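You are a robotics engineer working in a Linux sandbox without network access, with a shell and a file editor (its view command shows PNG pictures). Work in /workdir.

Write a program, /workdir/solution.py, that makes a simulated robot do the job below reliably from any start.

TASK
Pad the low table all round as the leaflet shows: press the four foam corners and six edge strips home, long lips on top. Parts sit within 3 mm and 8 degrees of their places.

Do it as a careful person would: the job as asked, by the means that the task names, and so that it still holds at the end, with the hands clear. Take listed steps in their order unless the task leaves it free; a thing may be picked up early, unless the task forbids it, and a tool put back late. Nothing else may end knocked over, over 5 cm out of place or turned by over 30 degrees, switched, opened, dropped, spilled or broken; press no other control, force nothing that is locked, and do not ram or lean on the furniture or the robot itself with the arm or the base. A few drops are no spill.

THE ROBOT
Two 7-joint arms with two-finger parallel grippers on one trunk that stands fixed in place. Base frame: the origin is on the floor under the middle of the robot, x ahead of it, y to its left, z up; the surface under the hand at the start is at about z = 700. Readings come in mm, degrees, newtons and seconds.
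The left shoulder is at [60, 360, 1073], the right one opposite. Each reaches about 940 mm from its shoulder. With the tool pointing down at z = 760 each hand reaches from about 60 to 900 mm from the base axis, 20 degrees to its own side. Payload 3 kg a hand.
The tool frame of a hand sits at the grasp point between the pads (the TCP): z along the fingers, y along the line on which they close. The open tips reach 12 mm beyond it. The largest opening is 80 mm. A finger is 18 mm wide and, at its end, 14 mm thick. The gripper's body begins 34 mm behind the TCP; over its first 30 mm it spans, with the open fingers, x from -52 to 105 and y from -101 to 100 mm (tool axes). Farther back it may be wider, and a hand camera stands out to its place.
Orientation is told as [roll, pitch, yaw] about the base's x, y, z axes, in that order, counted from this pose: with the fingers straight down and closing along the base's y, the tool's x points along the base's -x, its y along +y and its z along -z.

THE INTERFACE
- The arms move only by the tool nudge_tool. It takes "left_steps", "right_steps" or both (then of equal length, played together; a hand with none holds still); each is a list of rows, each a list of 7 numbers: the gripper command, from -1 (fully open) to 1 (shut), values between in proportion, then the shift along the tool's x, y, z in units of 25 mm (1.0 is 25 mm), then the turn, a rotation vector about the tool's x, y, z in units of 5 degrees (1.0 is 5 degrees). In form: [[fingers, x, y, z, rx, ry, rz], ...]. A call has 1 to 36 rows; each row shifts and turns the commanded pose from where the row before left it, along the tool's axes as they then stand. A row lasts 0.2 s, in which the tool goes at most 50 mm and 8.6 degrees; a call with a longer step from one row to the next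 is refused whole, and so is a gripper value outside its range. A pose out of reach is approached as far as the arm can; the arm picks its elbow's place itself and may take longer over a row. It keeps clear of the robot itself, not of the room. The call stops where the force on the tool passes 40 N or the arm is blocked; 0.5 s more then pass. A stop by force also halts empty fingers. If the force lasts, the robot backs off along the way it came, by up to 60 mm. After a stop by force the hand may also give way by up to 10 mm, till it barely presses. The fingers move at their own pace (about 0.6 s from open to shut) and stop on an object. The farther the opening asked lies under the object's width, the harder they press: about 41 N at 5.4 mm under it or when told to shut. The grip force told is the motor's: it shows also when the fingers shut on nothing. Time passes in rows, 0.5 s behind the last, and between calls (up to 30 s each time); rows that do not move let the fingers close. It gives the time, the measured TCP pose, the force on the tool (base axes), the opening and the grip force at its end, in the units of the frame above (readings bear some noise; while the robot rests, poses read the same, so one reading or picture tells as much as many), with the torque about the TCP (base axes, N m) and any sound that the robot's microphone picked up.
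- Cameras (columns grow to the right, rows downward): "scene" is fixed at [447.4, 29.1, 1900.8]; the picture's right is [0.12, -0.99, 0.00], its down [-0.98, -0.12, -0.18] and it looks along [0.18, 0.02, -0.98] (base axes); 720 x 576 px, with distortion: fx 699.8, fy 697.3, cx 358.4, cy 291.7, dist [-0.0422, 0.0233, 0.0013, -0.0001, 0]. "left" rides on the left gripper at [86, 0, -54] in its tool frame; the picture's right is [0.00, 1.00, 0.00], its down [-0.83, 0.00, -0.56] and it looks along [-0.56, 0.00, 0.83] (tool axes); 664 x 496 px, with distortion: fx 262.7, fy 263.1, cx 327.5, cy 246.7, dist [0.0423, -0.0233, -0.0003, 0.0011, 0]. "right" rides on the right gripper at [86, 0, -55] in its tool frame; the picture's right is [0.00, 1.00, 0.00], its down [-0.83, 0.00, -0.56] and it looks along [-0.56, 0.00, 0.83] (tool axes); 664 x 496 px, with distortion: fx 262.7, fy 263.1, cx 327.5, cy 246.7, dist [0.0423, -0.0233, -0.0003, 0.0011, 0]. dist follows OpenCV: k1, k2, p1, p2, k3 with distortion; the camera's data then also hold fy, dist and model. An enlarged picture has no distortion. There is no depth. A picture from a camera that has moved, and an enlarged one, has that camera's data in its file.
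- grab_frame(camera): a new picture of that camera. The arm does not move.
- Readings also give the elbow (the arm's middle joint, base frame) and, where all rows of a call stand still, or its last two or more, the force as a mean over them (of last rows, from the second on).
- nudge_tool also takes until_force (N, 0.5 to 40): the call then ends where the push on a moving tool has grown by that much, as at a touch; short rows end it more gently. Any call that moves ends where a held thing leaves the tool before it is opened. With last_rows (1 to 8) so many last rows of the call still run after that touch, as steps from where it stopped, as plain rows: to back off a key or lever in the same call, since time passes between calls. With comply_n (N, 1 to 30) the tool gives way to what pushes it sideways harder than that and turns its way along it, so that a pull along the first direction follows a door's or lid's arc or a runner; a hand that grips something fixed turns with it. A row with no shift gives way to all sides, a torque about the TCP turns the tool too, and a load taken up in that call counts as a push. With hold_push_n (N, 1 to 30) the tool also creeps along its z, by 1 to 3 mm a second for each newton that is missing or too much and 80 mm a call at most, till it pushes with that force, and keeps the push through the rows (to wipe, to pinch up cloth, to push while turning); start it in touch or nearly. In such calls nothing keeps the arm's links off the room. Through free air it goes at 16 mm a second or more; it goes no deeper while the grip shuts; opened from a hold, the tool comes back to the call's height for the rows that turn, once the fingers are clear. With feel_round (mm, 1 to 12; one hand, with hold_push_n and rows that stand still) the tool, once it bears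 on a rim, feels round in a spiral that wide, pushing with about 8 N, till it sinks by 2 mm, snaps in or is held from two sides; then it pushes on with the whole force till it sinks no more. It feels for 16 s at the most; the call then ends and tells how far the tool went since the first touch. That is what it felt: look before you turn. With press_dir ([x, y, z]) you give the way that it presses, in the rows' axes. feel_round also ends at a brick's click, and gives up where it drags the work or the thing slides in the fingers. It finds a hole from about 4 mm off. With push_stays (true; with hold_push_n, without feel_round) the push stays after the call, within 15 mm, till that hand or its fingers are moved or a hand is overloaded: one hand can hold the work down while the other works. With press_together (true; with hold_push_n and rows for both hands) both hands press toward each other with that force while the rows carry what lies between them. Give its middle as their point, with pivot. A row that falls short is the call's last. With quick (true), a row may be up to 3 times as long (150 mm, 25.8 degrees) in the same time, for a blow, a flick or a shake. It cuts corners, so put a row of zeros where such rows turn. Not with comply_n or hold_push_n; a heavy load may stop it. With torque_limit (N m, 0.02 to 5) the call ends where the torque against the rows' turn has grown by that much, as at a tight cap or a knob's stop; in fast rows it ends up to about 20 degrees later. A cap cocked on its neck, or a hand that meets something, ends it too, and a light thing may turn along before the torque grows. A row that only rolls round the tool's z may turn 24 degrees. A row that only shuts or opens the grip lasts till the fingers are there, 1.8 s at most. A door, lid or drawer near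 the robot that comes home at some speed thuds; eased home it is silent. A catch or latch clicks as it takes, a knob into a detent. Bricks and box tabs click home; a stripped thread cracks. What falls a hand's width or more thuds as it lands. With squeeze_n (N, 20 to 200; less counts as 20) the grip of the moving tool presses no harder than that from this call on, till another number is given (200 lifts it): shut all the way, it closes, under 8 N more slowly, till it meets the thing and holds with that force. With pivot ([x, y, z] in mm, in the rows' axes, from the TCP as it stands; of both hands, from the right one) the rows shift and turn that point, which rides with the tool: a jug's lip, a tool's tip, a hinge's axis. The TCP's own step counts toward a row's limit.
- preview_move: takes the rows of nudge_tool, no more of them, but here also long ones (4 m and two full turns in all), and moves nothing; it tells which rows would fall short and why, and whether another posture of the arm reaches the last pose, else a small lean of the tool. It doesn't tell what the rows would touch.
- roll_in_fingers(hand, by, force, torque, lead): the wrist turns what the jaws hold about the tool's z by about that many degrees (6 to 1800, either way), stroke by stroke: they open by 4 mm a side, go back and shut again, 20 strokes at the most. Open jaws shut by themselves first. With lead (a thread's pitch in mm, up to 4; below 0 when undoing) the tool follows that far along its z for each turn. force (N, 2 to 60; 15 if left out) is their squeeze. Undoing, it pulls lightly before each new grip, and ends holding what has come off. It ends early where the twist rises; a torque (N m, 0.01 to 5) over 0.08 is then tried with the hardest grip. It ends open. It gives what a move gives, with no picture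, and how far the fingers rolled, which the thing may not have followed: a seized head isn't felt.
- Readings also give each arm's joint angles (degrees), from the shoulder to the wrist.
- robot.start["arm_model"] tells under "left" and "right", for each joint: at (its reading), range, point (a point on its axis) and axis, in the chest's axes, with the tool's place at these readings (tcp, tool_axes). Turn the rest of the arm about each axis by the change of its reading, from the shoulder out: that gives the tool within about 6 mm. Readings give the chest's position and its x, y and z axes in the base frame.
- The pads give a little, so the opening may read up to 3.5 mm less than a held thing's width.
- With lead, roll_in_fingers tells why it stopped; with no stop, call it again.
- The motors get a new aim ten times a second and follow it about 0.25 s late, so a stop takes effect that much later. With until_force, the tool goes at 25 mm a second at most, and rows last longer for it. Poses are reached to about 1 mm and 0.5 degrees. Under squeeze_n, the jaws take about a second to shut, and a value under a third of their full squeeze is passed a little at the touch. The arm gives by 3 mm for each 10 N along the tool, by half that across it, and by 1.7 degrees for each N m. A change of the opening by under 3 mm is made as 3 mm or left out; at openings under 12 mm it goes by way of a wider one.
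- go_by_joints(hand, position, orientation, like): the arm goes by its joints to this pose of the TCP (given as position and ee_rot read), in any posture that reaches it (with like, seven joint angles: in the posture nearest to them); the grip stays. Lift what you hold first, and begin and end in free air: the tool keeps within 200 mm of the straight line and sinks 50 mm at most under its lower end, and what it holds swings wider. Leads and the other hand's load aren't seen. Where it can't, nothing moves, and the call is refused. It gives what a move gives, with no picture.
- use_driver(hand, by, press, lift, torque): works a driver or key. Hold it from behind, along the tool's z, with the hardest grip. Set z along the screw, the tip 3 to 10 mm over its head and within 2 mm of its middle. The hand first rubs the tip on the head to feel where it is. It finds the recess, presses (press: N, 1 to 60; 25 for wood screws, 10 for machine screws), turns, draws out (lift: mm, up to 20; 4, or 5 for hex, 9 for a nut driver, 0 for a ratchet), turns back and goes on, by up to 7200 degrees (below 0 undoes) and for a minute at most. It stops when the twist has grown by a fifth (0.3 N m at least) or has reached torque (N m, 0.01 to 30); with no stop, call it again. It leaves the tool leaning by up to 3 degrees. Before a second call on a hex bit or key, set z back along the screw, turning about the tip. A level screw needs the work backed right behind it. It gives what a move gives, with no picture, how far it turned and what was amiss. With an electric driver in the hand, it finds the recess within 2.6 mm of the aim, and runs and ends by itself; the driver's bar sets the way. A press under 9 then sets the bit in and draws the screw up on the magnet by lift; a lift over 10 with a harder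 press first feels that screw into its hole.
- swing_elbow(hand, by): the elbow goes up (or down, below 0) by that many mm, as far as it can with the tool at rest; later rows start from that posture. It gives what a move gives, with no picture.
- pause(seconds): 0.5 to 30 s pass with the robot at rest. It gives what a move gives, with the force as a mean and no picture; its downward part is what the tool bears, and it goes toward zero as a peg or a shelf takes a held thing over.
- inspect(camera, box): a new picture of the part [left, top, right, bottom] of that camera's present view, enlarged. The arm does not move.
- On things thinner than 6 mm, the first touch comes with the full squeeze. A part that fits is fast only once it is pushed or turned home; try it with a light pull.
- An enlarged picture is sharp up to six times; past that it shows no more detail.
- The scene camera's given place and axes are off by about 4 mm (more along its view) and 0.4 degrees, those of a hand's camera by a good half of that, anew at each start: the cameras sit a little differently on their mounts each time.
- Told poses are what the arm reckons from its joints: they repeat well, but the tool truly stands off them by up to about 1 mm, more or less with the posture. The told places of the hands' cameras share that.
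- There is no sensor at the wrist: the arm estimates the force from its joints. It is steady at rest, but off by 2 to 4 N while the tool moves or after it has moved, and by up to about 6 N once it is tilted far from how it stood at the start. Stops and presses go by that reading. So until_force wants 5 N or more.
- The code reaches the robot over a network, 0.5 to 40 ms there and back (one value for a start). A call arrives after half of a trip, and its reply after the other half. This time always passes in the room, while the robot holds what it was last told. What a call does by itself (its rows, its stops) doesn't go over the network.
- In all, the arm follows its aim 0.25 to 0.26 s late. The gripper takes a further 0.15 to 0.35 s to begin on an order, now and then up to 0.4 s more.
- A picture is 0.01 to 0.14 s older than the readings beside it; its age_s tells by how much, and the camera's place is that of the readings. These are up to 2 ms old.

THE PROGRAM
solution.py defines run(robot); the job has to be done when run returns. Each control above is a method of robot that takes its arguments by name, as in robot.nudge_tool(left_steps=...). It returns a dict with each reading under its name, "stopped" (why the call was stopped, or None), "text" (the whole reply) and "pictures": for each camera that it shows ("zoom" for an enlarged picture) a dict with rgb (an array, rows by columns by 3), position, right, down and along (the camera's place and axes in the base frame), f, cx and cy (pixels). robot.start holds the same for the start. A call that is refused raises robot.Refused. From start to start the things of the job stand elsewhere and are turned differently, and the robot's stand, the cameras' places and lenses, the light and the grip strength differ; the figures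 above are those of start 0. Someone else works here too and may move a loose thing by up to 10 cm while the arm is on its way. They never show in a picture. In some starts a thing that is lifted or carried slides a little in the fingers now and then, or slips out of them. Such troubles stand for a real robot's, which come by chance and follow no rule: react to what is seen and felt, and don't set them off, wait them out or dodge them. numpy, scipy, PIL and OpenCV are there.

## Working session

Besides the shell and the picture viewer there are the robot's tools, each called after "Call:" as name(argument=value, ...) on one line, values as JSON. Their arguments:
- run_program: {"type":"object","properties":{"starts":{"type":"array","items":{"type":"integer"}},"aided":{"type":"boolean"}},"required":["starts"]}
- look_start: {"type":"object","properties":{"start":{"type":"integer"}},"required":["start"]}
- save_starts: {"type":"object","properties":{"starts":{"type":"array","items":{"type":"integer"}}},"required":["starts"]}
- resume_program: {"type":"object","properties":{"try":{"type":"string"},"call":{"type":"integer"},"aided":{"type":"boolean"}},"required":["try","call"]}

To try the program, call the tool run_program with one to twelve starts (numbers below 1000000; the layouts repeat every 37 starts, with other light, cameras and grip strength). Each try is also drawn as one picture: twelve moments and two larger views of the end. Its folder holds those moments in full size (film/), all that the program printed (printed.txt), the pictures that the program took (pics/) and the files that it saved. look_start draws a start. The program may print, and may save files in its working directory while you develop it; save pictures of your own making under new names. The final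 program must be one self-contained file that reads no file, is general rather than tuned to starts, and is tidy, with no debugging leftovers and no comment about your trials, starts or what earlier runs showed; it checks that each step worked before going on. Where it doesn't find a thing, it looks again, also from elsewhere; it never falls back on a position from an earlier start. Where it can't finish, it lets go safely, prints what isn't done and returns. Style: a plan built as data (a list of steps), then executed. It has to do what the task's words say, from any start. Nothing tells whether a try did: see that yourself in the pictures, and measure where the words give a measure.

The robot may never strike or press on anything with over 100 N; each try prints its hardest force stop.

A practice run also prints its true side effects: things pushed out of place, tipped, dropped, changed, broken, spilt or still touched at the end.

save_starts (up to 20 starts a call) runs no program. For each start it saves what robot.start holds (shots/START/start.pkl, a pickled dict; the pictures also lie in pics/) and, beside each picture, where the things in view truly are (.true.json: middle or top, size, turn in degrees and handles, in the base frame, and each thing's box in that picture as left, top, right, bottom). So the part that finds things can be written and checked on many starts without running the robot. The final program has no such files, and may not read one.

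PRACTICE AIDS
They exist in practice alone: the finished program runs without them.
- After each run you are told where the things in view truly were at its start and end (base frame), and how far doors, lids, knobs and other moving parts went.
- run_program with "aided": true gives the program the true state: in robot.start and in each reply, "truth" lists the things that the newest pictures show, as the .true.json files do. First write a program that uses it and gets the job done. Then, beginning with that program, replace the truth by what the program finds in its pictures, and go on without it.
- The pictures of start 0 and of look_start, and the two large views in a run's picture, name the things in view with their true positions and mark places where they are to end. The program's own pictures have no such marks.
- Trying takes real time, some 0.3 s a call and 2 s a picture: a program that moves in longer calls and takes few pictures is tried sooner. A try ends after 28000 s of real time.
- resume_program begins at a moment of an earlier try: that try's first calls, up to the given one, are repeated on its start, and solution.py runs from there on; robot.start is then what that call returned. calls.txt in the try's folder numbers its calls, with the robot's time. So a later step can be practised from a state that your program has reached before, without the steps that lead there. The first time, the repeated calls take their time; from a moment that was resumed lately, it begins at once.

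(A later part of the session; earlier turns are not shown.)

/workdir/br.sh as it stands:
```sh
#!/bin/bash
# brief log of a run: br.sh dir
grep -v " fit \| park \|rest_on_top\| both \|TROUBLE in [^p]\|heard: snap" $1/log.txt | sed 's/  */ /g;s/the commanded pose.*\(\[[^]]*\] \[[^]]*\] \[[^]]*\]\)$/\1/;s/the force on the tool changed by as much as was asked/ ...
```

```bash
cd /workdir; cat src/e_sight.py src/ee_search.py
```

```text
# ---------------------------------------------------------------- seeing

PINK = np.array([0.29, 0.03])  # the foam's log red/green and log green/blue
FINGER = Solid(box_points((-9.5, -0.5, -8), (9.5, 15, 10), 99),
               np.vstack([box_points((-10, 4, -8), (10, 16, -5), 99), box_points((-11, 8, -36), (11, 28, -22), 99)]))
PALM = Solid(box_points((-14, -104, -70), (14, 104, -34), 999))


@dataclass(eq=False)
class Camera:
    """What has been learned about a camera: how its mount is off, and its colour cast."""
    pose: np.ndarray = field(default_factory=shift)
    cast: np.ndarray = field(default_factory=lambda: np.zeros(2))


class View:
    """A picture without distortion, and where the robot was when it was taken."""

    def __init__(self, picture, camera, hands, owner):
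        self.camera, self.owner = camera, owner
        self.focal = np.array([picture["f"], picture.get("fy", picture["f"])])
        self.centre = np.array([picture["cx"], picture["cy"]])
        matrix = np.r_[np.c_[np.diag(self.focal), self.centre], [[0, 0, 1]]]
        self.size = np.array(picture["rgb"].shape[1::-1])
        maps = cv2.initUndistortRectifyMap(matrix, np.array(picture["dist"]), None, matrix, self.size, cv2.CV_32FC1)
        self.rgb = cv2.remap(np.float32(picture["rgb"]), *maps, cv2.INTER_LINEAR, borderMode=cv2.BORDER_REPLICATE)
        self.told = shift(*picture["position"])
        self.told[:3, :3] = Rotation.from_matrix(np.c_[picture["right"], picture["down"], picture["along"]]).as_matrix()
        self.tools = {hand: hand.pose for hand in hands}
        self.openings = {hand: hand.opening for hand in hands}
        self.widths = {hand: hand.opening + 2 + 0.1 * hand.read("gripper_force") for hand in hands}
        self.beads = np.vstack([np.c_[hand.arm.spheres(hand.joints)[0], hand.arm.beads[:, 3]]
                                for hand in hands if hand is not owner])
        self.classify()

    def chroma(self):
        logs = np.log(cv2.GaussianBlur(self.rgb, (0, 0), 0.7) + 4)
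        return logs[..., :2] - logs[..., 1:]

    def learn_cast(self):
        """Takes the camera's colour cast from the bright foam in this picture."""
        chroma, bright = self.chroma(), self.rgb[..., 0]
        foam = (chroma[..., 0] - chroma[..., 1] > 0.13) & (chroma[..., 0] > 0.16) & (bright > 70)
        foam = cv2.erode(np.uint8(foam), np.ones((5, 5))) > 0
        if foam.sum() > 400:
            self.camera.cast = np.median(chroma[foam & (bright > np.median(bright[foam]))], axis=0) - PINK
            self.classify()

    def classify(self):
        """How much each pixel, from 0 to 1, has the foam's and the table's colour."""
        gains = np.float32(np.exp([-self.camera.cast[0], 0, self.camera.cast[1]]))
        red, green, blue = np.moveaxis(cv2.GaussianBlur(self.rgb, (0, 0), 0.8) * gains, 2, 0)
        pink = red - green - 0.8 * np.maximum(green - blue, 0)
        foam = pink[pink > 0.12 * green + 5]
        pink /= 0.8 * np.median(foam) if len(foam) > 200 else 0.2 * green.mean() + 4
        overexposed = self.rgb[..., 0] > 243
        for _ in range(12):
            pink = np.where(overexposed, cv2.dilate(pink, np.ones((5, 5))), pink)
        yellow = np.minimum(green - blue - 0.8 * np.maximum(red - green, 0), 4 * (red - green) + 0.2 * green) / (0.2 * green + 6)
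        shaded_yellow = np.minimum(np.log((green + 4) / (blue + 4)) - 0.36, np.log((red + 4) / (green + 4))) / 0.16
        self.colours = {"pink": np.clip(pink, 0, 1), "yellow": np.clip(np.maximum(yellow, shaded_yellow), 0, 1)}

    @property
    def pose(self):
        return self.told @ self.camera.pose

    def frame_of(self, thing):
        """Where the thing was, in the camera's frame."""
        if thing.carrier in self.tools:
            squash = np.diag([1, min(1, self.widths[thing.carrier] / thing.grip.width), 1, 1])
            return inverse(self.pose) @ self.tools[thing.carrier] @ squash @ thing.pose
        return inverse(self.pose) @ thing.place

    def pixels(self, points):
        """Where points of the camera's frame show."""
        return self.centre + self.focal * points[..., :2] / np.maximum(points[..., 2:], 1)

    def rays(self, pixels):
        return np.c_[(pixels - self.centre) / self.focal, np.ones(len(pixels))]

    def inside(self, pixels, margin=10):
        return ((pixels > margin) & (pixels < self.size - 1 - margin)).all(axis=-1)

    def read(self, image, pixels):
        grid = np.float32(pixels).reshape(len(pixels), -1, 2)
        values = [cv2.remap(image, grid[k:k + 30000], None, cv2.INTER_LINEAR) for k in range(0, len(grid), 30000)]
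        return np.concatenate(values).reshape(pixels.shape[:-1] + image.shape[2:])

    def robot_depth(self, rays):
        """How far along each ray the robot itself gets in the way."""
        centres = apply(inverse(self.pose), self.beads[:, :3])
        along = unit(rays) @ centres.T
        covered = ((centres ** 2).sum(axis=1) - along ** 2 < (self.beads[:, 3] + 8) ** 2) & (along > 0)
        depth = np.where(covered, along - self.beads[:, 3], np.inf).min(axis=1) / np.linalg.norm(rays, axis=1)
        if self.owner:
            tool, half = inverse(self.pose) @ self.tools[self.owner], self.openings[self.owner] / 2
            for solid, frame in ((PALM, tool), (FINGER, tool @ shift(y=half)),
                                 (FINGER, tool @ turn("z", 180) @ shift(y=half))):
                depth = np.minimum(depth, cast(solid, frame, rays)[0])
        return depth

    def render(self, pixels, things):
        """For each pixel: the depth, the number of the thing that shows (-1 for none) and its normal."""
        rays = self.rays(pixels)
        hits = [cast(thing.solid, self.frame_of(thing), rays) for thing in things]
        depths, normals = map(np.array, zip(*hits))
        first, each = depths.argmin(axis=0), np.arange(len(rays))
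        return depths[first, each], np.where(np.isfinite(depths[first, each]), first, -1), normals[first, each]

    def outline(self, thing, things):
        """Points of the thing where its colour should end in this picture, and the way across that edge."""
        frame = self.frame_of(thing)
        edges, outward = thing.solid.outline(np.linalg.inv(frame)[:3, 3])
        marks = np.cumsum(np.linalg.norm(edges[:, 1] - edges[:, 0], axis=1))
        along = np.arange(0.5, marks[-1], 3.0 if thing.kind == "table" else 2.0)
        edge = np.searchsorted(marks, along)
        way = unit(edges[edge, 1] - edges[edge, 0])
        points = edges[edge, 1] - way * (marks[edge] - along)[:, None]
        seen = apply(frame, points)
        pixels = self.pixels(seen)
        across = unit(self.pixels(apply(frame, points + 0.1 * way)) - pixels) @ [[0, 1], [-1, 0]]
        across *= np.sign(((self.pixels(apply(frame, points + 0.1 * outward[edge])) - pixels) * across).sum(axis=1))[:, None]
        keep = np.flatnonzero((seen[:, 2] > 15) & self.inside(pixels, 12))
        keep = keep[np.unique((pixels[keep] // 4) @ (1, 999), return_index=True)[1]]
        if len(keep):
            probes = np.vstack([pixels[keep] + offset * across[keep] for offset in (-3, -0.7, 1, 3.5)])
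            depth, shown, _ = self.render(probes, things)
            shown = shown.reshape(4, -1)
            alike = np.array([other.colour == thing.colour for other in things] + [False])
            front = depth.reshape(4, -1)[2:] > seen[keep, 2] - 15
            free = self.robot_depth(self.rays(probes)).reshape(4, -1) > seen[keep, 2] + 25
            keep = keep[(shown[:2] == things.index(thing)).all(axis=0) & ~alike[shown[2:]].any(axis=0)
                        & front.all(axis=0) & free.all(axis=0)]
        return points[keep], across[keep]

    def find_edges(self, pixels, across, colour, reach):
        """How far across each pixel the colour really ends, and whether it was found to end."""
        steps = np.arange(-reach - 3, reach + 4)
        line = self.read(self.colours[colour], pixels[:, None] + steps[:, None] * across[:, None])
        sums = line[:, :-2] + line[:, 1:-1] + line[:, 2:]
        fall = (sums[:, :-4] - sums[:, 4:]) / 3
        best = (fall * np.exp(-0.5 * (steps[3:-3] / (1.5 * reach)) ** 2)).argmax(axis=1)
        offset = steps[3:-3][best].astype(float)
        fall, before = fall[np.arange(len(best)), best], sums[np.arange(len(best)), best] / 3
        found = (fall > np.maximum(0.5 * before, 0.25)) & self.inside(pixels + offset[:, None] * across)
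        for span in (3.0, 2.0):
            fine = offset[:, None] + np.linspace(-span, span, 13)
            line = self.read(self.rgb, pixels[:, None] + fine[..., None] * across[:, None]) ** 1.6
            change = (np.diff(line, axis=1) ** 2).sum(axis=2) + 1e-6
            offset = (change * (fine[:, 1:] + fine[:, :-1]) / 2).sum(axis=1) / change.sum(axis=1)
        return offset, found


def cast(solid, frame, rays):
    back = np.linalg.inv(frame)
    depth, normals = solid.hit(back[:3, 3], rays @ back[:3, :3].T)
    return depth, normals @ frame[:3, :3].T


def pixel_slope(view, seen, across):
    """How many pixels each point goes across its edge for a millimetre along each of the camera's axes."""
    slope = across * view.focal / seen[:, 2:]
    return np.c_[slope, -(slope * seen[:, :2]).sum(axis=1) / seen[:, 2]]


def match_edges(view, thing, things, reach, focus):
    """Points of the thing's outline, for each the line in the picture on which it should lie, and how much it counts."""
    points, across = view.outline(thing, things)
    if not len(points):
        return points, across, np.zeros(0), np.zeros(0), 0
    pixels = view.pixels(apply(view.frame_of(thing), points))
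    offset, found = view.find_edges(pixels, across, thing.colour, reach)
    counts = np.ones(len(points))
    if focus is not None:
        counts /= 1 + (np.linalg.norm(apply(thing.place, points) - focus, axis=1) / 115) ** 4
    return points[found], across[found], ((pixels * across).sum(axis=1) + offset)[found], counts[found], counts.sum()


def fit(doubts, views, things, reaches=(12, 6, 3, 2), focus=None):
    """Moves things and camera mounts until the outlines lie on the pictures' edges, above all near the focus.

    doubts gives, for each that may move, how far it may be off along and about its own axes.
    Returns the share of the outlines that then fit, and how many points that are.
    """
    free = list(doubts)
    first = [item.pose for item in free]
    weights = np.concatenate([1 / np.r_[doubt[:3], np.radians(doubt[3:])] for doubt in doubts.values()])
    moving = [thing for thing in things if thing.colour and (thing in doubts or thing.carrier in doubts)]
    for reach in reaches:
        edges = [(view, thing, *match_edges(view, thing, things, reach, focus)) for view in views for thing in moving]
        for _ in range(3):
            rows = [np.diag(weights)]
            errors = [weights * np.concatenate([untwist(inverse(a) @ item.pose) for a, item in zip(first, free)])]
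            good = 0
            for view, thing, points, across, lines, counts, _ in edges:
                seen = apply(view.frame_of(thing), points)
                error = (view.pixels(seen) * across).sum(axis=1) - lines
                slope = pixel_slope(view, seen, across)
                row = np.zeros((len(points), len(weights)))
                for k, item in enumerate(free):
                    if item in (thing, thing.carrier, view.camera):
                        frame, sign = (shift(), -1) if item is view.camera else (view.frame_of(item), 1)
                        local = sign * slope @ frame[:3, :3]
                        row[:, 6 * k:6 * k + 6] = np.c_[local, np.cross(apply(inverse(frame), seen), local)]
                trust = 0.5 * counts / np.sqrt(1 + (3 * error / reach) ** 2)
                rows.append(row * trust[:, None])
                errors.append(error * trust)
                good += counts @ (np.abs(error) < np.maximum(1.2, 0.7 * view.focal[0] / seen[:, 2]))
            step = np.linalg.lstsq(np.vstack(rows), -np.concatenate(errors), rcond=None)[0]
            for k, item in enumerate(free):
                item.pose = item.pose @ twist(step[6 * k:6 * k + 6])
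    return good / max(sum(each[-1] for each in edges), 1), int(good)


# Straight pieces of the outline of a wide open finger, on the face that the camera sees (tool y, z).
FINGER_OUTLINE = [((44.0, 9.2), (52.5, 9.2)), ((54.5, 7.0), (54.5, -4.5)), ((56.8, -8.4), (66.0, -21.4))]


def align_camera(view):
    """Finds where a hand's camera sits from the open fingers against the table's top; tells whether they fit."""
    ends = np.array([[(9.0, side * y, z) for y, z in line] for line in FINGER_OUTLINE for side in (1, -1)])
    points = np.linspace(ends[:, 0], ends[:, 1], 10).reshape(-1, 3)
    inward = np.cross(np.tile(unit(ends[:, 1] - ends[:, 0]), (10, 1)), (1, 0, 0)) * np.sign(points[:, 1:2])
    for reach in (18, 18, 8, 3, 2):
        tool = inverse(view.pose) @ view.tools[view.owner]
        seen = apply(tool, points)
        pixels = view.pixels(seen)
        along = unit(view.pixels(apply(tool, points + 0.1 * np.cross(inward, (1, 0, 0)))) - pixels)
        across = along @ [[0, 1], [-1, 0]]
        across *= np.sign(((view.pixels(apply(tool, points + 0.1 * inward)) - pixels) * across).sum(axis=1))[:, None]
        offset, found = view.find_edges(pixels, across, "yellow", reach)
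        slope = pixel_slope(view, seen, across)
        step = least_squares(lambda x: np.r_[(slope @ x + offset)[found], x / 20], np.zeros(3), loss="soft_l1").x
        view.camera.pose = view.camera.pose @ shift(*step)
    return (found & (np.abs(offset) < 1)).mean() > 0.7


# ---------------------------------------------------------------- searching

CELL = 4.0
CELLS = np.stack(np.meshgrid(np.arange(220, 1040, CELL), np.arange(-680, 760, CELL), indexing="ij"), axis=-1)


def from_above(views, colour, level, things):
    """A map of a level plane: 1 where the pictures show the colour, -1 where they do not, 0 where it is hidden."""
    cells = np.c_[CELLS.reshape(-1, 2), np.full(CELLS[..., 0].size, level)]
    votes, voters = np.zeros(len(cells)), np.zeros(len(cells))
    for view in views:
        seen = apply(inverse(view.pose), cells)
        pixels = view.pixels(seen)
        shown = np.flatnonzero(view.inside(pixels) & (seen[:, 2] > 50))
        shown = shown[view.robot_depth(view.rays(pixels[shown])) > seen[shown, 2]]
        if things:
            shown = shown[view.render(pixels[shown], things)[0] > seen[shown, 2] + 20]
        weight = 1 / seen[shown, 2] ** 2
        votes[shown] += weight * (2 * view.read(view.colours[colour], pixels[shown]) - 1)
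        voters[shown] += weight
    return np.float32(votes / np.maximum(voters, 1e-12)).reshape(CELLS.shape[:2])


def matches(chart, solid, level):
    """The places on the map where the solid's outline from above fits, the best first."""
    size = int(np.linalg.norm(solid.high) / CELL) + 7
    cells = CELL * np.mgrid[-size:size + 1, -size:size + 1].reshape(2, -1).T
    yaws = np.arange(0, 360, 240 / size)
    scores = []
    for yaw in yaws:
        depth = cast(solid, shift(z=1e4) @ turn("z", yaw), np.c_[cells / 1e4, np.ones(len(cells))])[0]
        inside = np.float32(np.isfinite(depth)).reshape(2 * size + 1, -1)
        around = cv2.dilate(inside, np.ones((11, 11))) - cv2.dilate(inside, np.ones((5, 5)))
        scores.append(cv2.filter2D(chart, -1, 0.6 * inside / inside.sum() - 0.4 * around / around.sum()))
    yaws, scores = yaws[np.argmax(scores, axis=0)], np.max(scores, axis=0)
    while scores.max() > 0.4:
        spot = np.unravel_index(scores.argmax(), scores.shape)
        yield shift(*CELLS[spot], level) @ turn("z", yaws[spot])
        scores[np.linalg.norm(CELLS - CELLS[spot], axis=2) < 32] = 0


def tumbled(solid, middle, views, things):
    """Poses of any attitude in which the solid would cover the pink patches round this point, the best first."""
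    patches = []
    for view in views:
        seen = apply(inverse(view.pose), middle)
        pixels = view.pixels(seen + np.mgrid[-96:97:4, -96:97:4, :1].reshape(3, -1).T)
        free = np.minimum(view.robot_depth(view.rays(pixels)), view.render(pixels, things)[0] - 40) > seen[2]
        pixels = pixels[free & view.inside(pixels)]
        pink = view.read(view.colours["pink"], pixels) if len(pixels) else np.zeros(0)
        if pink.sum() > 40:
            patches.append((pink.sum() / seen[2], inverse(view.pose), view.rays(pixels), 2 * pink - 1))
    patches = sorted(patches, key=lambda patch: -patch[0])[:4]

    def cover(pose):
        return sum(pink[np.isfinite(cast(solid, frame @ pose, rays)[0])].sum() for _, frame, rays, pink in patches)

    dice = np.random.default_rng(0)
    poses = [twist(np.r_[middle, attitude]) for attitude in Rotation.random(384 * bool(patches), 0).as_rotvec()]
    for keep, tries, step in ((192, 3, 8), (96, 6, 6), (48, 10, 4.5), (24, 16, 3), (8, 24, 2)):
        rated = []
        for pose in poses:
            best = cover(pose)
            for change in dice.normal(0, step, (tries, 6)) / (1, 1, 1, 40, 40, 40):
                best, pose = max((best, pose), (cover(pose @ twist(change)), pose @ twist(change)), key=lambda each: each[0])
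            rated.append((best, pose))
        poses = [pose for _, pose in sorted(rated, key=lambda each: -each[0])[:keep]]
    return poses
```

```bash
cd /workdir; cat src/g_grips.py src/h_choices.py
```

```text
# ---------------------------------------------------------------- grips and seats

BEST_LEAN = {"strip": 21, "corner": 10}
WIDEST_GAP = {"strip": 5.0, "corner": 7.5}  # with the fingers higher over the table's top, their hold is too shallow
ROLLS = {"strip": (0, 64, -86, -118, -170), "corner": (0, 180)}  # the ways in which a guard can lie, upright first


@dataclass(eq=False)
class Grip:
    pose: np.ndarray  # of the tool, in the guard's frame
    width: float
    opening: float
    cost: float

    @property
    def squeezed(self):
        """The opening at which the fingers hold the foam firmly; squashed more, it would jump when it stiffens at its seat."""
        return 0.77 * self.width - 6.3

    def resembles(self, other):
        return gap(self.pose, other.pose)[0] < 25 and abs(self.pose[:3, 1] @ other.pose[:3, 1]) > 0.8


def leg_frame(leg):
    """The frame of a corner's leg, with x towards its end."""
    return shift(CORNER_TIP) @ turn("z", 45 * leg) @ shift(y=-20 * leg)


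def grip_along_x(kind, frame, lean, rake, flip, tip, play=14):
    """A grip from above in this frame of the guard; the hand leans against x and is raked sideways.

    The finger on the x side ends at the height tip, or higher where the fingers would come too near the ground.
    """
    across, _, backward = turn("y", -lean)[:3, :3].T
    points = apply(inverse(frame), SOLIDS[kind].points)
    back, front = (points @ across).min(), (points @ across).max()
    tool = turn("y", -lean) @ turn("x", -rake * flip) @ turn("z", 90 * flip) @ FINGERS_DOWN
    tool = shift(*across * (back + front) / 2) @ tool
    opening = min(80.0, front - back + play)
    shut, opened = (apply(tool, finger_shell(width)) for width in (front - back - 6.5, opening))
    rise = max(tip - shut[shut @ across > (back + front) / 2, 2].min(), points[:, 2].min() + 3 - opened[:, 2].min())
    return frame @ shift(*backward * rise / backward[2]) @ tool, front - back, opening


def grips_on(kind):
    """Grips in which a guard can be pushed home: the finger on the open side stays over the table's top.

    A strip is taken across, a corner between the end of one leg and the back of the other.
    The hand leans outwards, so that the pads face each other through the foam.
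    """
    if kind == "strip":
        options = itertools.product((15, 20), (-15, 0, 15, 30), (1, -1), [0])
    else:
        options = itertools.product((9, 12), (-10, 0, 15, 30), (1, -1), (1, -1))
    for lean, rake, flip, leg in options:
        frame, tip, poorly_seen = (leg_frame(leg), 8.3, flip != leg) if leg else (shift(), 7.0, 0.5 * (rake > 0))
        cost = (rake / 30) ** 2 + ((lean - BEST_LEAN[kind]) / 7) ** 2 + poorly_seen
        yield Grip(*grip_along_x(kind, frame, lean, rake, flip, tip), cost)


def holds_on(kind):
    """Grips that only serve to lift a guard which has tipped over, lies in a tight place or far away."""
    if kind == "strip":
        frames = [shift(y=along) @ turn("y", -roll) for roll in ROLLS[kind] for along in (0, -48, 48)]
    else:
        frames = [leg_frame(leg) @ turn("x", roll) for roll in ROLLS[kind] for leg in (1, -1)]
    for frame in frames:
        upright = frame[2, 2] > 0.9
        leans = (-14, 0, 14, 22, 25) if upright and kind == "strip" else (-14, 0, 14)
        for lean, rake, flip in itertools.product(leans, (-15, 0, 15, 30, 45), (1, -1)):
            tip, play = -5.0 if upright else -12.0, 8 if lean > 20 else 14
            yield Grip(*grip_along_x(kind, frame, lean, rake, flip, tip, play), (rake / 40) ** 2 + (lean / 20) ** 2)


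def holds_on_edge():
    """Holds across the two lips of a corner that stands on edge."""
    for leg, along, angle, lean, flip in itertools.product((1, -1), (18, 48), range(0, 360, 30), (0, 16, -16), (1, -1)):
        pose = leg_frame(leg) @ shift(along) @ turn("z", angle) @ turn("y", 90 + lean) @ turn("z", 90 * flip)
        if apply(inverse(pose), SOLIDS["corner"].points)[:, 2].min() > -30:
            yield Grip(pose, FOAM, FOAM + 20, 1 + abs(lean) / 20)


GRIPS = {kind: list(grips_on(kind)) for kind in ROLLS}
HOLDS = {"strip": list(holds_on("strip")), "corner": [*holds_on("corner"), *holds_on_edge()]}


def finger_gap(guard):
    """How far the fingers that hold a guard stay over the table's top when the guard is at its seat."""
    points = apply(inverse(guard.pose), finger_shell(guard.grip.width))
    if guard.kind == "strip":
        over_top = points[:, 0] > SLOT_END
    else:
        over_top = points[:, 0] - np.abs(points[:, 1]) > CORNER_TIP + 15
    return points[over_top, 2].min(initial=FOAM) - TOP_SIZE[2] / 2


def slid(guard):
    """Whether a guard has sunk or tipped in the fingers so far that it should be taken anew."""
    step = untwist(guard.grip.pose @ guard.pose)
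    return step[2] < -6 or np.degrees(np.linalg.norm(step[3:5])) > 10 or not -2.5 < finger_gap(guard) < WIDEST_GAP[guard.kind]


@dataclass(eq=False)
class Block:
    pose: np.ndarray  # of the tool, in the table's frame
    outward: np.ndarray
    opening: float
    cost: float

    def at(self, table, out=0.0, up=0.0):
        return table.pose @ shift(*out * self.outward + up * UP) @ self.pose


@dataclass(eq=False)
class Seat:
    name: str
    kind: str
    pose: np.ndarray  # of the guard, in the table's frame
    neighbour: int = 0  # on which side along the guard's y it has its only neighbour, if it has just one
    earlier: list = None
    blocks: list = None
    tried: list = field(default_factory=list)  # the hands and grips with which guards have been brought to it

    def at(self, table, out=0.0, up=0.0):
        return table.pose @ self.pose @ shift(-out, 0, up)


def table_with(table, seats):
    """The table and its legs, with guards on these seats."""
    return [table, Thing("legs", shift(), table), *(Thing(seat.kind, seat.pose, table) for seat in seats)]


def blocks_behind(kind, place, things):
    """Ways to set the fingers just behind the edge, or astride the corner, at a guard's place on the table."""
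    if kind == "corner":
        options = itertools.product([30], [0], range(-24, 37, 12), [0], (0, 180))
    else:
        options = [*itertools.product([50], (0, -35, 35), (-20, -5, 10, 25), [0], (0, 180)),
                   *itertools.product([0], [0], [10], range(-30, 31, 15), (90, -90))]
    blocks = []
    for opening, aside, lean, rake, yaw in options:
        finger = [(x, opening / 2 + y, z) for x in (-9, 9) for z in range(-20, 13) for y in (0, max(14, 9.2 - 0.8 * z))]
        fingers = np.array([finger, np.multiply(finger, (1, -1, 1))])
        pose = place @ shift(-60, aside, -1) @ turn("y", -lean) @ turn("x", rake) @ turn("z", yaw) @ FINGERS_DOWN
        for _ in range(8):
            room = room_for(apply(pose, fingers), things) - 1.2
            pose = shift(*room.min() * place[:3, 0]) @ pose
        if room.max() < 1 or not opening:
            cost = (lean / 30) ** 2 + (rake / 35) ** 2 + (aside / 45) ** 2 + 0.4 * (not opening)
            blocks.append(Block(pose, -place[:3, 0], opening, cost))
    return blocks


def leaflet():
    """The seats in the leaflet's order."""
    x, y = TOP_SIZE[:2] / 2 - 6.0
    inset = -CORNER_TIP / np.sqrt(2) - FOAM / 2
    ends = (("one", 1), ("the other", -1))

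    def corners(title, side):
        return [Seat(f"{name} corner of the {title} long side", "corner",
                     shift(end * (x - inset), side * (y - inset)) @ turn("z", heading((-end, -side))))
                for name, end in ends]

    def long_strips(title, side):
        return [Seat(f"{name} strip of the {title} long side", "strip",
                     shift(end * (STRIP_LENGTH / 2 + 0.4), side * y) @ turn("z", -90 * side), side * (end > 0))
                for name, end in ends]

    short_strips = [Seat(f"the strip of {name} short side", "strip", shift(end * x) @ turn("z", 90 + 90 * end))
                    for name, end in ends]
    seats = (corners("first", -1) + long_strips("first", -1) + corners("second", 1) + short_strips
             + long_strips("second", 1))
    for number, seat in enumerate(seats):
        seat.earlier = seats[:number]
        across = turn("z", 180) @ seat.pose
        if seat.kind == "strip":
            across = seat.pose @ shift(-2 * seat.pose[:3, 3] @ seat.pose[:3, 0]) @ turn("z", 180)
        seat.blocks = blocks_behind(seat.kind, across, table_with(Thing("table", shift()), seat.earlier))
    return seats


# ---------------------------------------------------------------- choosing

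OUTSIDE = {"strip": 40.0, "corner": 34.0}  # how far from its seat a guard comes down to the table's height
HOVER = 80.0
STAND_OFF = 110.0  # how far from a guard the hand waits that is to take it over
OUT_OF_QUESTION = 1e3
RELAY = 4.0  # what it costs to stand a guard on the table's top on the way and take it anew
WORK_WIDTH = 820.0  # of the free room in front of the leaflet
NEAREST_FOOT = 365.0  # no foot of the table is set down nearer to the robot, where the bench ends


def ease(hand, poses, things, opening=None):
    """Postures for these tool poses, and how awkward or tight each is."""
    poses = np.asarray(poses).reshape(-1, 4, 4)
    joints, cost = np.zeros((len(poses), 7)), np.full(len(poses), np.inf)
    near = np.linalg.norm(apply_each(poses, (0, 0, -207)) - hand.arm.points[0], axis=1) < 830
    if near.any():
        joints[near], cost[near] = hand.arm.reach(poses[near])
    near = np.isfinite(cost)
    if near.any():
        room = room_for_arm(hand.arm, poses[near], joints[near], things)
        if opening is not None:
            room = np.minimum(room, 10 + room_for(spread_over(poses[near], finger_shell(opening)), things))
        cost[near] += np.where(room < 5, np.inf, (np.maximum(16 - room, 0) / 10) ** 2)
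    return joints, cost


def backdrop_poses(hand, table):
    """Tool poses in which the hand's camera sees the open fingers against the table's top, the easiest first."""
    options = list(itertools.product((-60, 0, 60), (-30, 0, 30), range(-90, 91, 15), (28, 12)))
    poses = np.array([shift(*apply(table.pose, (x, y, 0))) @ turn("z", yaw) @ turn("y", pitch) @ FINGERS_DOWN
                      @ shift(68, 0, -43) for x, y, yaw, pitch in options])
    rims = [(0, y, z) for y in (-70, 70) for z in (-22, 14)]
    eyes, rims = np.split(spread_over(inverse(table.pose) @ poses, [(86, 0, -54), *rims]), [1], axis=1)
    behind = eyes + (rims - eyes) * eyes[..., 2:] / (eyes - rims)[..., 2:]
    beyond = np.maximum(np.abs(behind[..., :2]) - TOP_SIZE[:2] / 2, 0).sum(axis=(1, 2))
    cost = ease(hand, poses, [table], 80)[1] + (beyond / 40) ** 2
    cost += [(np.hypot(x, y) / 300) ** 2 + (yaw / 300) ** 2 for x, y, yaw, _ in options]
    return [poses[k] for k in np.argsort(cost) if np.isfinite(cost[k])]


def rate_blocks(hand, blocks, postures, table, things):
    """For each posture of the other arm, how hard it is for this hand to take up each of the blocks."""
    poses = [block.at(table, *stop) for stop in ((0, 0), (8, HOVER)) for block in blocks]
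    joints, cost = ease(hand, poses, things)
    usable = np.tile(np.isfinite(cost).reshape(2, -1).all(axis=0), 2)
    room = np.zeros((len(postures), len(cost)))
    if usable.any():
        room[:, usable] = room_between(hand.body.other(hand).arm, postures, hand.arm, joints[usable])
    cost = cost + np.where(room < 14, np.inf, (np.maximum(65 - room, 0) / 28) ** 2)
    return cost.reshape(len(postures), 2, -1).max(axis=1) + [block.cost for block in blocks]


def rate_seat(hand, seat, table, others, blocked=True):
    """For each grip, how hard it is to bring a guard to this seat while the other hand backs the table up."""
    stops = [seat.at(table, *stop) for stop in ((0, 0), (OUTSIDE[seat.kind], 0), (OUTSIDE[seat.kind], HOVER))]
    poses = [stop @ grip.pose for stop in stops for grip in GRIPS[seat.kind]]
    things = table_with(table, seat.earlier) + others
    joints, cost = ease(hand, poses, things)
    cost = cost.reshape(len(stops), -1).max(axis=0) + [0.6 * seat.tried.count((hand, grip)) for grip in GRIPS[seat.kind]]
    usable = np.flatnonzero(np.isfinite(cost))
    if blocked and len(usable):
        postures = joints.reshape(len(stops), -1, 7)[::2, usable].reshape(-1, 7)
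        blocks = rate_blocks(hand.body.other(hand), seat.blocks, postures, table, things).reshape(2, len(usable), -1)
        cost[usable] += blocks.max(axis=0).min(axis=1) / 2
    return cost


def rate_pick(hand, guard, things, grips=None):
    """For each grip, how hard it is to take this guard from where it lies."""
    grips = grips or GRIPS[guard.kind]
    things = [thing for thing in things if thing is not guard]
    lifted = spread_over([raised(guard.pose, height) for height in range(50, 160, 10)], guard.solid.points)
    tools = guard.pose @ np.array([grip.pose for grip in grips])
    usable = (tools[:, 2, 2] < -0.65) & (room_for(lifted, things).min() > 6)
    misses = np.array([sum(grip.resembles(missed) for missed in guard.missed) for grip in grips])
    usable &= misses < 2
    cost = np.where(usable, [grip.cost for grip in grips] + 2 * misses, np.inf)
    if usable.any():
        poses = [raised(tool, height) for tool in tools[usable] for height in (0, 45, 90, 135)]
        opening = np.median([grip.opening for grip, use in zip(grips, usable) if use])
        cost[usable] += ease(hand, poses, things + [floor_under(guard)], opening)[1].reshape(-1, 4).max(axis=1)
    return cost


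def spots_on(table, kind, things):
    """Free places in which a guard can stand upright on the table's top, those near the middle first."""
    places = [(0, 0), (-75, 0), (75, 0), *itertools.product((0, -70, 70), (-50, 50)), (-120, 0), (120, 0)]
    spots = np.array([table.pose @ shift(x, y, (TOP_SIZE[2] + FOAM) / 2) @ turn("z", yaw)
                      for x, y in places for yaw in range(0, 360, 30 if kind == "strip" else 45)])
    points = spread_over(spots, SOLIDS[kind].points)
    inside = (np.abs(apply(inverse(table.pose), points)[..., :2]) < TOP_SIZE[:2] / 2 - 30).all(axis=(1, 2))
    return spots[inside & (room_for(points, [thing for thing in things if thing.colour == "pink"]) > 22)][:30]


def slanted(spots, kind, tool, opening):
    """The spots with a guard that is held from the side tilted so far that it falls flat when it is let go."""
    face = turn("x", 180 * (kind == "corner" and 0.1 < tool[2, 2] < 0.7))
    fingers = (face @ tool)[:3, 2]
    lean = np.arccos(np.clip(-fingers[2], -1, 1))
    tilt = twist(np.r_[0, 0, 0, unit(np.cross(fingers, (1e-6, 0, -1))) * max(lean - np.radians(34), 0)]) @ face
    lowest = apply(tilt, np.vstack([SOLIDS[kind].points, apply(tool, finger_shell(opening))]))[:, 2].min()
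    return spots @ shift(z=-FOAM / 2 - lowest) @ tilt


def rate_spots(hand, spots, tool, things):
    """How hard it is to set a guard down at each spot, with the tool at this pose on it."""
    poses = [raised(spot @ tool, height) for spot in spots for height in (0, 60)]
    return ease(hand, poses, things)[1].reshape(-1, 2).max(axis=1)


def rate_onward(hands, spots, seat, table, others, things):
    """For each spot, how hard it is to take a guard from there to the seat."""
    at_seat = {hand: rate_seat(hand, seat, table, others) for hand in hands}
    at_seat = {hand: cost for hand, cost in at_seat.items() if np.isfinite(cost).any()}
    return np.array([min([(cost + rate_pick(hand, Thing(seat.kind, spot), things)).min() for hand, cost in at_seat.items()]
                         + [OUT_OF_QUESTION]) for spot in spots])


def plan_handover(giver, hold, kind, table, things):
    """How the other hand can take a guard from the giver: the cost, the guard's pose over the table and the grip."""
    taker, opening = giver.body.other(giver), hold.opening
    shape = Solid(*HAND_PIECES, *finger_pieces(opening), *finger_pieces(hold.squeezed))
    options = []
    for grip in GRIPS[kind] + [each for each in HOLDS[kind] if each.pose[2, 2] < -0.8]:
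        approach = [inverse(hold.pose) @ grip.pose @ shift(z=-back) for back in (0, 20, 45)]
        room = shape.distance(spread_over(approach, np.vstack([HAND_SHELL, finger_shell(grip.opening)]))).min()
        if room > 5:
            apart = (grip.pose - hold.pose)[:3, 2] * giver.arm.side
            across = twist(np.r_[0, 0, 0, Rotation.align_vectors([(0, 1, 0)], [apart])[0].as_rotvec()])
            options += [(grip.cost / 2 + (max(15 - room, 0) / 8) ** 2,
                         shift(540, 0, table.pose[2, 3] + 190) @ turn("z", yaw) @ turn("y", pitch) @ across, grip)
                        for yaw in (0, -25, 25) for pitch in range(0, 360, 30)]
    if not options:
        return np.inf, None, None
    cost, meetings, grips = map(np.array, zip(*options))
    tools = meetings @ np.array([grip.pose for grip in grips])
    giving, giver_cost = ease(giver, meetings @ hold.pose, things)
    waiting, taker_cost = ease(taker, tools @ shift(z=-STAND_OFF), things)
    cost = cost + giver_cost + np.maximum(taker_cost, ease(taker, tools, things)[1])
    for k in np.argsort(cost):
        if np.isinf(cost[k]) or room_between(giver.arm, giving[k], taker.arm, waiting[k])[0, 0] > 15:
            return cost[k], meetings[k], grips[k]
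    return np.inf, None, None


def best_hold(hands, guard, table, things):
    """The hand and the hold with which a guard can best be lifted and then stood on the table, or None."""
    holds, others = HOLDS[guard.kind], [thing for thing in things if thing is not guard]
    options = [(cost, hand, hold) for hand in hands
               for cost, hold in zip(rate_pick(hand, guard, things, holds), holds) if np.isfinite(cost)]
    best, spots = (np.inf, None), spots_on(table, guard.kind, others)
    for cost, hand, hold in sorted(options, key=lambda each: each[0]):
        if cost > best[0] - 1.5:
            break
        onward = rate_spots(hand, spots, hold.pose, others).min(initial=np.inf)
        if np.isinf(onward):
            onward = plan_handover(hand, hold, guard.kind, table, others)[0]
        if np.isinf(onward):
            onward = 8 + rate_spots(hand, slanted(spots, guard.kind, hold.pose, hold.opening), hold.pose, others).min(initial=np.inf)
        best = min(best, (cost + onward, (hand, hold)), key=lambda each: each[0])
    return best[1]


def floor_under(guard):
    return Thing("floor", shift(z=apply(guard.pose, guard.solid.points)[:, 2].min()))


def share_out(hands, seats, guards, table, others, picks):
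    """Gives each seat a guard, a hand and a grip so that all go as easily as may be, above all the first.

    picks(seat, hand, guard) rates the grips on a guard.  Returns for each seat the cost, the hand, the guard,
    the grip and whether the guard has to be set down on the way.
    """
    options = {}
    nothing = (OUT_OF_QUESTION, None, None, None, False)
    for seat in seats:
        direct = {hand: rate_seat(hand, seat, table, others) for hand in hands}
        relayed = RELAY + min(cost.min() for cost in direct.values())
        for hand, guard in itertools.product(hands, guards):
            if guard.kind == seat.kind:
                cost = np.minimum(direct[hand], relayed) + picks(seat, hand, guard)
                best = cost.argmin()
                if cost[best] < options.get((seat, guard), nothing)[0]:
                    options[seat, guard] = cost[best], hand, guard, GRIPS[guard.kind][best], direct[hand][best] > relayed
    costs = np.reshape([options.get((seat, guard), nothing)[0] for seat in seats for guard in guards], (len(seats), -1))
    costs[0] -= OUT_OF_QUESTION * (costs[0] < OUT_OF_QUESTION)
    given = dict(zip(*linear_sum_assignment(costs)))
    return [options.get((seat, guards[given[k]]), nothing) if k in given else nothing for k, seat in enumerate(seats)]


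def bearing_poses(table, filled, quarter):
    """Poses of two hands on opposite sides in which the table's top rests between their slanted fingers."""
    fingers = np.array([(0, -42, 0), (0, 42, 0)])
    for half_turn in (0, 180):
        side = turn("z", 90 * quarter + half_turn) @ shift(TOP_SIZE[quarter % 2] / 2)
        padded = room_for(apply(side, fingers)[:, None], [Thing(seat.kind, seat.pose) for seat in filled]) < 8
        rims = fingers + np.where(padded[:, None], (8.5, 0, -9.6), (-3.5, 0, -TOP_SIZE[2] / 2))
        rim = twist(np.r_[rims.mean(axis=0), np.cross((0, 1, 0), unit(rims[1] - rims[0]))])
        yield table @ side @ rim @ turn("y", 25) @ turn("z", 180) @ FINGERS_DOWN @ shift(9, 0, 2)


def outward(bearing):
    """The level way from the table towards a hand that bears it."""
    return unit(-bearing[:3, 2] * (1, 1, 0))


def backed_off(bearing, by):
    return shift(*by * outward(bearing)) @ bearing


def best_bearing(hands, table, goal, filled, things):
    """How hard it is to carry the table to the goal, and the hands' poses for lifting it."""
    best = np.inf, None
    for quarter in range(4):
        if (table @ turn("z", 90 * quarter))[1, 0] > 0.4:
            poses = list(bearing_poses(table, filled, quarter))
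            ends = [[pose, goal @ inverse(table) @ pose] for pose in poses]
            cost = sum(ease(hand, both, things)[1].max() for hand, both in zip(hands, ends))
            best = min(best, (cost, poses), key=lambda each: each[0])
    return best


def moved(pose, by, yaw):
    return shift(*(pose[:3, 3] + by)) @ turn("z", yaw) @ shift(*-pose[:3, 3]) @ pose


def out_of_place(pose, home):
    return np.linalg.norm((pose - home)[:2, 3]) > 42 or abs(wrap(heading(pose[:, 0]) - heading(home[:, 0]))) > 26


def rate_all_picks(hands, guard, things):
    """rate_pick for both hands; where no grip fits but a hold does, every grip is to be had at a price."""
    costs = {(hand, guard): rate_pick(hand, guard, things) for hand in hands}
    if np.isinf(list(costs.values())).all():
        price = RELAY + min(rate_pick(hand, guard, things, HOLDS[guard.kind]).min() for hand in hands)
        costs = {pair: np.full(len(cost), price) for pair, cost in costs.items()}
    return costs


def on_top(table, pose):
    x, y, z = apply(inverse(table.pose), pose[:3, 3])
    return abs(x) < TOP_SIZE[0] / 2 and abs(y) < TOP_SIZE[1] / 2 and z > 0


def room_for_table(things, guards):
    """Whether the table, the first of these things, stands on the bench and clear of the leaflet and the guards."""
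    table, legs, *_, leaflet = things
    feet = apply(table.pose, legs.solid.points)
    return (feet[:, 0].min() > NEAREST_FOOT and np.abs(feet[:, 1] - leaflet.pose[1, 3]).max() < WORK_WIDTH / 2
            and room_for(spread_over(table.pose, table.solid.points), [leaflet])[0] > 60
            and all(room_for(spread_over(guard.pose, guard.solid.points), things[:-1])[0] > 25
                    for guard in guards if guard.pose[2, 3] < table.pose[2, 3]))


def best_work_place(hands, seats, guards, table, fixtures, asides):
    """The pose nearest to the table's own in which these seats and the guards are within easy reach.

    It counts most that a guard for the first seat can be lifted at all, and next that it can be brought there.
    """
    def bother(move):
        length, yaw = np.hypot(*move[:2]), move[2]
        return 0.3 * any(move) + 0.4 * (length > 45) + (length / 250) ** 2 + (yaw / 70) ** 2

    moves = itertools.product((0, -35, -65, -95, -125, -155, 45), {0, *asides}, (0, 12, -12, 23, -23))
    best = np.inf, table.pose
    for move in sorted(moves, key=bother):
        if bother(move) >= best[0]:
            break
        there = Thing("table", moved(table.pose, (*move[:2], 0), move[2]))
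        things = table_with(there, seats[-1].earlier) + fixtures
        total = bother(move)
        if any(move):
            if not room_for_table(things, guards):
                continue
            total += best_bearing(hands, table.pose, there.pose, [], fixtures)[0] / 4
        far = max((seat for seat in seats if seat.kind == "strip"), key=lambda seat: seat.at(there)[0, 3])
        reach = min(rate_seat(hand, far, there, fixtures, blocked=False).min() for hand in hands)
        if total + min(reach - 0.9, 20) >= best[0]:
            continue
        placed = [Thing(guard.kind, there.pose @ inverse(table.pose) @ guard.pose) if on_top(table, guard.pose) else guard
                  for guard in guards]
        picks = {pair: cost for guard in placed if guard.kind == seats[0].kind
                 for pair, cost in rate_all_picks(hands, guard, things).items()}
        total += 100 * all(np.isinf(cost).all() for cost in picks.values())
        if total >= best[0]:
            continue
        picks |= {pair: cost for guard in placed if guard.kind != seats[0].kind
                  for pair, cost in rate_all_picks(hands, guard, things).items()}
        costs = [cost for cost, *_ in share_out(hands, seats, placed, there, fixtures, lambda _, *pair: picks[pair])]
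        total += np.linalg.norm(np.clip(np.subtract(costs, 1.0), 0, 20)) + 30 * (costs[0] >= OUT_OF_QUESTION)
        best = min(best, (total, there.pose), key=lambda each: each[0])
    return best[1]
```

```bash
cd /workdir; W=170 ./br.sh runs/048_start31 | grep -v "choose\|examine\|close_on\|take_places\|push_on" | head -120; cat runs/048_start31/printed.txt | head -30
```

```text
#0 t=0 survey
 #10 survey [ 1.3 -2. -0.6 -0.2 0.1 0.1] [ 0.8 0.6 -4.1 -0. 0.1 -0. ] 10 [655.1 148.5 856.4] err [ 0.2 -0.4 1.2] dyaw -0.3 tilt 0.2/0
#10 t=20 bring_within_reach
#10 t=20 move_table 
#10 t=20 carry_table 
#28 t=89 pad one corner first long side
 #88 push_home True past -1.11 F -0.19 [-0.3 -2.4 3.8] hold [-5.4 1.3 1.4] curve -10:4 -8:4 -6:2 -5:3 -4:4 -3:4 -1:4 -1:1
#94 t=158 pad the other corner first long side
 #143 stopped in row 9 (right hand): touch; [] [-1.2, 0.6, 0.5] [-2.3, -0.7, 4.7]
 #158 push_home True past 1.46 F 1.28 [-0.1 1.3 0.4] hold [-0.2 2.6 0.8] curve -14:2 -14:5 -13:7 -12:7 -10:7 -10:8 -8:8 -5:7 -4:6 -3:5 -2:6 -1:7 -0:9 1:9 1:4 1:0
#164 t=234 pad one strip first long side
 #221 push_home True past 1.04 F -0.74 [ 0. -0.9 1.2] hold [-0.6 -0.7 1.8] curve -12:6 -10:5 -8:5 -7:5 -6:7 -5:6 -3:6 -2:7 -1:7 1:7 1:5 1:2
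#227 t=301 pad the other strip first long side
 #280 push_home True past 1.42 F -2.9 [ 0.5 -3.2 1.6] hold [-1. 1.1 1.1] curve -10:3 -8:2 -6:1 -5:1 -3:2 -2:3 -1:3 0:4 1:5 1:3
#286 t=368 pad one corner second long side
 #347 push_home True past -0.98 F -2.48 [1.6 2.1 4.2] hold [0.6 0.9 1.3] curve -11:4 -9:4 -8:3 -7:3 -5:3 -4:5 -3:5 -2:7 -1:5 -1:5 -1:2
#353 t=439 pad the other corner second long side
 TROUBLE in pad the corner is not where it was
#358 t=448 recover
#358 t=448 search
#362 t=454 pad the other corner second long side
 #412 stopped in row 7 (right hand): touch; [] [0.1, 0.3, 1.1] [-0.3, -1.0, 3.0]
 #429 push_home True past 2.37 F -4.64 [-4.1 3.6 0.5] hold [1.1 0.5 1.6] curve -19:-2 -18:1 -18:2 -16:3 -15:3 -13:3 -12:2 -10:3 -8:4 -7:4 -7:5 -4:3 -2:3 -1:4 1:3 1:5 2:6 
#435 t=535 pad the strip of one short side
 #484 stopped in row 7 (left hand): touch; [] [3.1, 1.3, 0.7] [-3.6, -0.1, 0.6]
 #498 stopped in row 2 (left hand): the held thing left the tool; [0.4, -1.6, 0.9] [-1.7, -0.1, 0.8] [712.8 210.4 876.7]
 #511 push_home False past 18.08 F -4.15 [2.6 3.2 3.6] hold [-0.9 0.5 0.9] curve -16:-7 -15:-4 -15:-2 -14:-1 -13:1 -12:0 -11:0 -10:0 -8:1 -8:3 -7:5 -7:7 -6:9 -5:10/-0.3 5
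 TROUBLE in pad the strip is not in the fingers
#518 t=643 recover
#522 t=647 search
#530 t=662 pad the strip of one short side
 #566 off_seat [-41. 0.7 24.1] err [-1. -0.6 -0.3] dyaw -0.4 tilt 2.9/3
 #566 off_seat [-41. 0.7 24.1] err [-1. -0.6 -0.3] dyaw -0.4 tilt 2.9/3
#566 t=723 draw_back the strip of one short side
 #569 off_seat [-39.5 0.8 24.1] err [-0.9 -0.5 -0. ] dyaw -0.4 tilt 2.9/3
 #581 off_seat [-39.5 6.3 24.3] err [0.6 2.1 0.1] dyaw 0.5 tilt 3.1/3
 #581 off_seat [-39.5 6.3 24.3] err [0.6 2.1 0.1] dyaw 0.5 tilt 3.1/3
#581 t=734 draw_back the strip of one short side
 #584 off_seat [-39.9 6.1 24.7] err [0.2 2.2 0.2] dyaw 0.4 tilt 3.0/3
 #641 push_home False past 3.8 F -4.29 [2.9 3. 3.7] hold [-10.8 -6.2 2. ] curve -12:3 -11:4 -9:3 -7:4 -6:4 -4:3 -4:4 -2:3 -1:5 -1:6 1:6 2:8 3:11/0.7 3:12/0.7 3:15/0.6 4:1
 #645 off_seat [ -1.6 -10.2 2. ] err [-1.3 -0.3 0. ] dyaw -0.4 tilt 3.0/3
 #645 off_seat [ -1.6 -10.2 2. ] err [-1.3 -0.3 0. ] dyaw -0.4 tilt 3.0/3
#645 t=790 draw_back the strip of one short side
 #648 off_seat [-37.8 -9. -0.3] err [-1. 0.1 0.5] dyaw -0.2 tilt 3.0/3
 TROUBLE in pad the strip does not go onto the edge
#648 t=793 recover
#648 t=793 set_down 
 #652 stopped in row 9 (left hand): touch; [] [0.0, 0.1, 2.6] [0.8, 2.1, 0.2]
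#655 t=805 search
#663 t=819 pad the strip of one short side
 #665 by joints [-16.4 -5.3 0.7 123.5 0.2 61.6 -80.7] 824.9
#686 t=862 set_down 
 #690 stopped in row 11 (left hand): touch; [] [0.3, -0.3, 2.0] [-0.5, 1.1, -1.1]
 #728 off_seat [-40.6 1.4 25.5] err [-0.8 0.4 0.5] dyaw -0.2 tilt 3.1/3
 #728 off_seat [-40.6 1.4 25.5] err [-0.8 0.4 0.5] dyaw -0.2 tilt 3.1/3
#728 t=911 draw_back the strip of one short side
 #731 off_seat [-40.6 1.3 25.5] err [-0.8 0.3 0.5] dyaw -0.2 tilt 3.1/3
 #741 off_seat [-39.9 0.1 25.2] err [-0.5 0.4 0.4] dyaw -0.1 tilt 3.1/3
 #741 off_seat [-39.9 0.1 25.2] err [-0.5 0.4 0.4] dyaw -0.1 tilt 3.1/3
#741 t=920 draw_back the strip of one short side
 #744 off_seat [-39.7 -0. 25.2] err [-0.5 0.4 0.6] dyaw -0.1 tilt 3.1/3
 #753 off_seat [-39.9 0.7 24.3] err [-0.4 0.6 0.6] dyaw -0.1 tilt 3.2/3
 #753 off_seat [-39.9 0.7 24.3] err [-0.4 0.6 0.6] dyaw -0.1 tilt 3.2/3
#753 t=929 draw_back the strip of one short side
 #756 off_seat [-40. 0.2 24.9] err [-0.4 0.4 0.6] dyaw -0.1 tilt 3.1/3
 TROUBLE in pad the strip does not go onto the edge
#756 t=930 recover
#756 t=930 set_down 
 #760 stopped in row 9 (left hand): touch; [] [0.1, -0.3, 1.5] [-0.5, 1.3, -0.1]
#769 t=948 search
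#777 t=962 pad the strip of one short side
#798 t=992 set_down 
 #802 stopped in row 10 (left hand): touch; [] [1.7, -1.7, 1.8] [-0.3, 0.8, -1.0]
 #845 off_seat [-30.8 -0.4 3.8] err [-1.1 -0.3 0.3] dyaw -0.4 tilt 3.0/3
 #845 off_seat [-30.8 -0.4 3.8] err [-1.1 -0.3 0.3] dyaw -0.4 tilt 3.0/3
#845 t=1046 draw_back the strip of one short side
 #848 off_seat [-37.5 -0.5 3.5] err [-1. -0.1 0.7] dyaw -0.3 tilt 3.1/3
 #860 off_seat [-40.4 0.6 25.3] err [-0.8 -0.4 0.3] dyaw -0.3 tilt 3.0/3
 #860 off_seat [-40.4 0.6 25.3] err [-0.8 -0.4 0.3] dyaw -0.3 tilt 3.0/3
#860 t=1058 draw_back the strip of one short side
 #863 off_seat [-40.3 0.3 25.1] err [-0.8 -0.4 0.3] dyaw -0.4 tilt 3.0/3
 #875 off_seat [-39. 0.5 24.7] err [-0.7 -0.1 0.4] dyaw -0.3 tilt 3.0/3
 #875 off_seat [-39. 0.5 24.7] err [-0.7 -0.1 0.4] dyaw -0.3 tilt 3.0/3
#875 t=1070 draw_back the strip of one short side
 #878 off_seat [-40.1 0.5 24.4] err [-0.5 -0.2 0.5] dyaw -0.3 tilt 3.0/3
 TROUBLE in pad the strip does not go onto the edge
#878 t=1071 recover
#878 t=1071 set_down 
 #882 stopped in row 9 (left hand): touch; [] [0.6, -0.8, 2.4] [-0.6, 0.6, 1.1]
#885 t=1082 search
#893 t=1098 pad the strip of one short side
 #895 by joints [-16.6 -5.2 0.9 123.2 0.3 62. -80.6] 1103.1
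 #941 off_seat [-19.5 -1.1 4. ] err [-0.3 -0.5 0.5] dyaw -0.4 tilt 3.1/3
 #941 off_seat [-19.5 -1.1 4. ] err [-0.3 -0.5 0.5] dyaw -0.4 tilt 3.1/3
#941 t=1165 draw_back the strip of one short side
 #944 off_seat [-39.4 -0.4 4.5] err [-0.5 0.2 0.5] dyaw -0.2 tilt 3.0/3
 #955 off_seat [-40. 0.8 24.4] err [-0.5 0.5 0.7] dyaw -0.2 tilt 3.1/3
 #955 off_seat [-40. 0.8 24.4] err [-0.5 0.5 0.7] dyaw -0.2 tilt 3.1/3
#955 t=1177 draw_back the strip of one short side
 #958 off_seat [-40. 1. 24.6] err [-0.5 0.5 0.6] dyaw -0.1 tilt 3.1/3
 #970 off_seat [-39.8 -0.1 24.7] err [-0.5 0.4 0.6] dyaw -0.1 tilt 3.1/3
 #970 off_seat [-39.8 -0.1 24.7] err [-0.5 0.4 0.6] dyaw -0.1 tilt 3.1/3
#970 t=1188 draw_back the strip of one short side
 #973 off_seat [-39.8 -0.1 24.6] err [-0.5 0.3 0.6] dyaw -0.1 tilt 3.1/3
 TROUBLE in pad the strip does not go onto the edge
#973 t=1189 recover
#973 t=1189 set_down 
 #977 stopped in row 9 (left hand): touch; [] [1.1, 0.1, 2.4] [-1.2, 0.8, -1.8]
#980 t=1201 search
#988 t=1216 pad the strip of one short side
 #1041 off_seat [-19.4 -1.5 3.5] err [-0.4 -0.5 0.7] dyaw -0.5 tilt 3.1/3
 #1041 off_seat [-19.4 -1.5 3.5] err [-0.4 -0.5 0.7] dyaw -0.5 tilt 3.1/3
#1041 t=1282 draw_back the strip of one short side
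 #1044 off_seat [-41. -0.4 4.4] err [-0.7 0.3 0.5] dyaw -0.2 tilt 3.0/3
 #1056 off_seat [-39.9 0.5 24.3] err [-0.6 0.5 0.6] dyaw -0.2 tilt 3.1/3
 #1056 off_seat [-39.9 0.5 24.3] err [-0.6 0.5 0.6] dyaw -0.2 tilt 3.1/3
#1056 t=1294 draw_back the strip of one short side
 #1059 off_seat [-39.8 0.3 24.4] err [-0.4 0.5 0.7] dyaw -0.2 tilt 3.1/3
 #1071 off_seat [-40.5 0.5 24.7] err [-0.5 0.6 0.6] dyaw -0.2 tilt 3.1/3
 #1071 off_seat [-40.5 0.5 24.7] err [-0.5 0.6 0.6] dyaw -0.2 tilt 3.1/3
press on the other corner of the second long side: the corner is not where it was
press on the strip of one short side: the strip is not in the fingers
the strip of one short side: the table has moved
the strip of one short side: the table has moved
press on the strip of one short side: the strip does not go onto the edge
the strip of one short side: the table has moved
the strip of one short side: the table has moved
the strip of one short side: the table has moved
press on the strip of one short side: the strip does not go onto the edge
the strip of one short side: the table has moved
the strip of one short side: the table has moved
the strip of one short side: the table has moved
press on the strip of one short side: the strip does not go onto the edge
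the strip of one short side: the table has moved
the strip of one short side: the table has moved
the strip of one short side: the table has moved
press on the strip of one short side: the strip does not go onto the edge
the strip of one short side: the table has moved
the strip of one short side: the table has moved
the strip of one short side: the table has moved
press on the strip of one short side: the strip does not go onto the edge
the strip of one short side: the table has moved
the strip of one short side: the table has moved
press on the strip of one short side: the strip has slid in the fingers
Not done: press on the strip of one short side; press on the strip of the other short side; press on one strip of the second long side; press on the other strip of the second long side; put the table back; look the padding over; take the hands away
```

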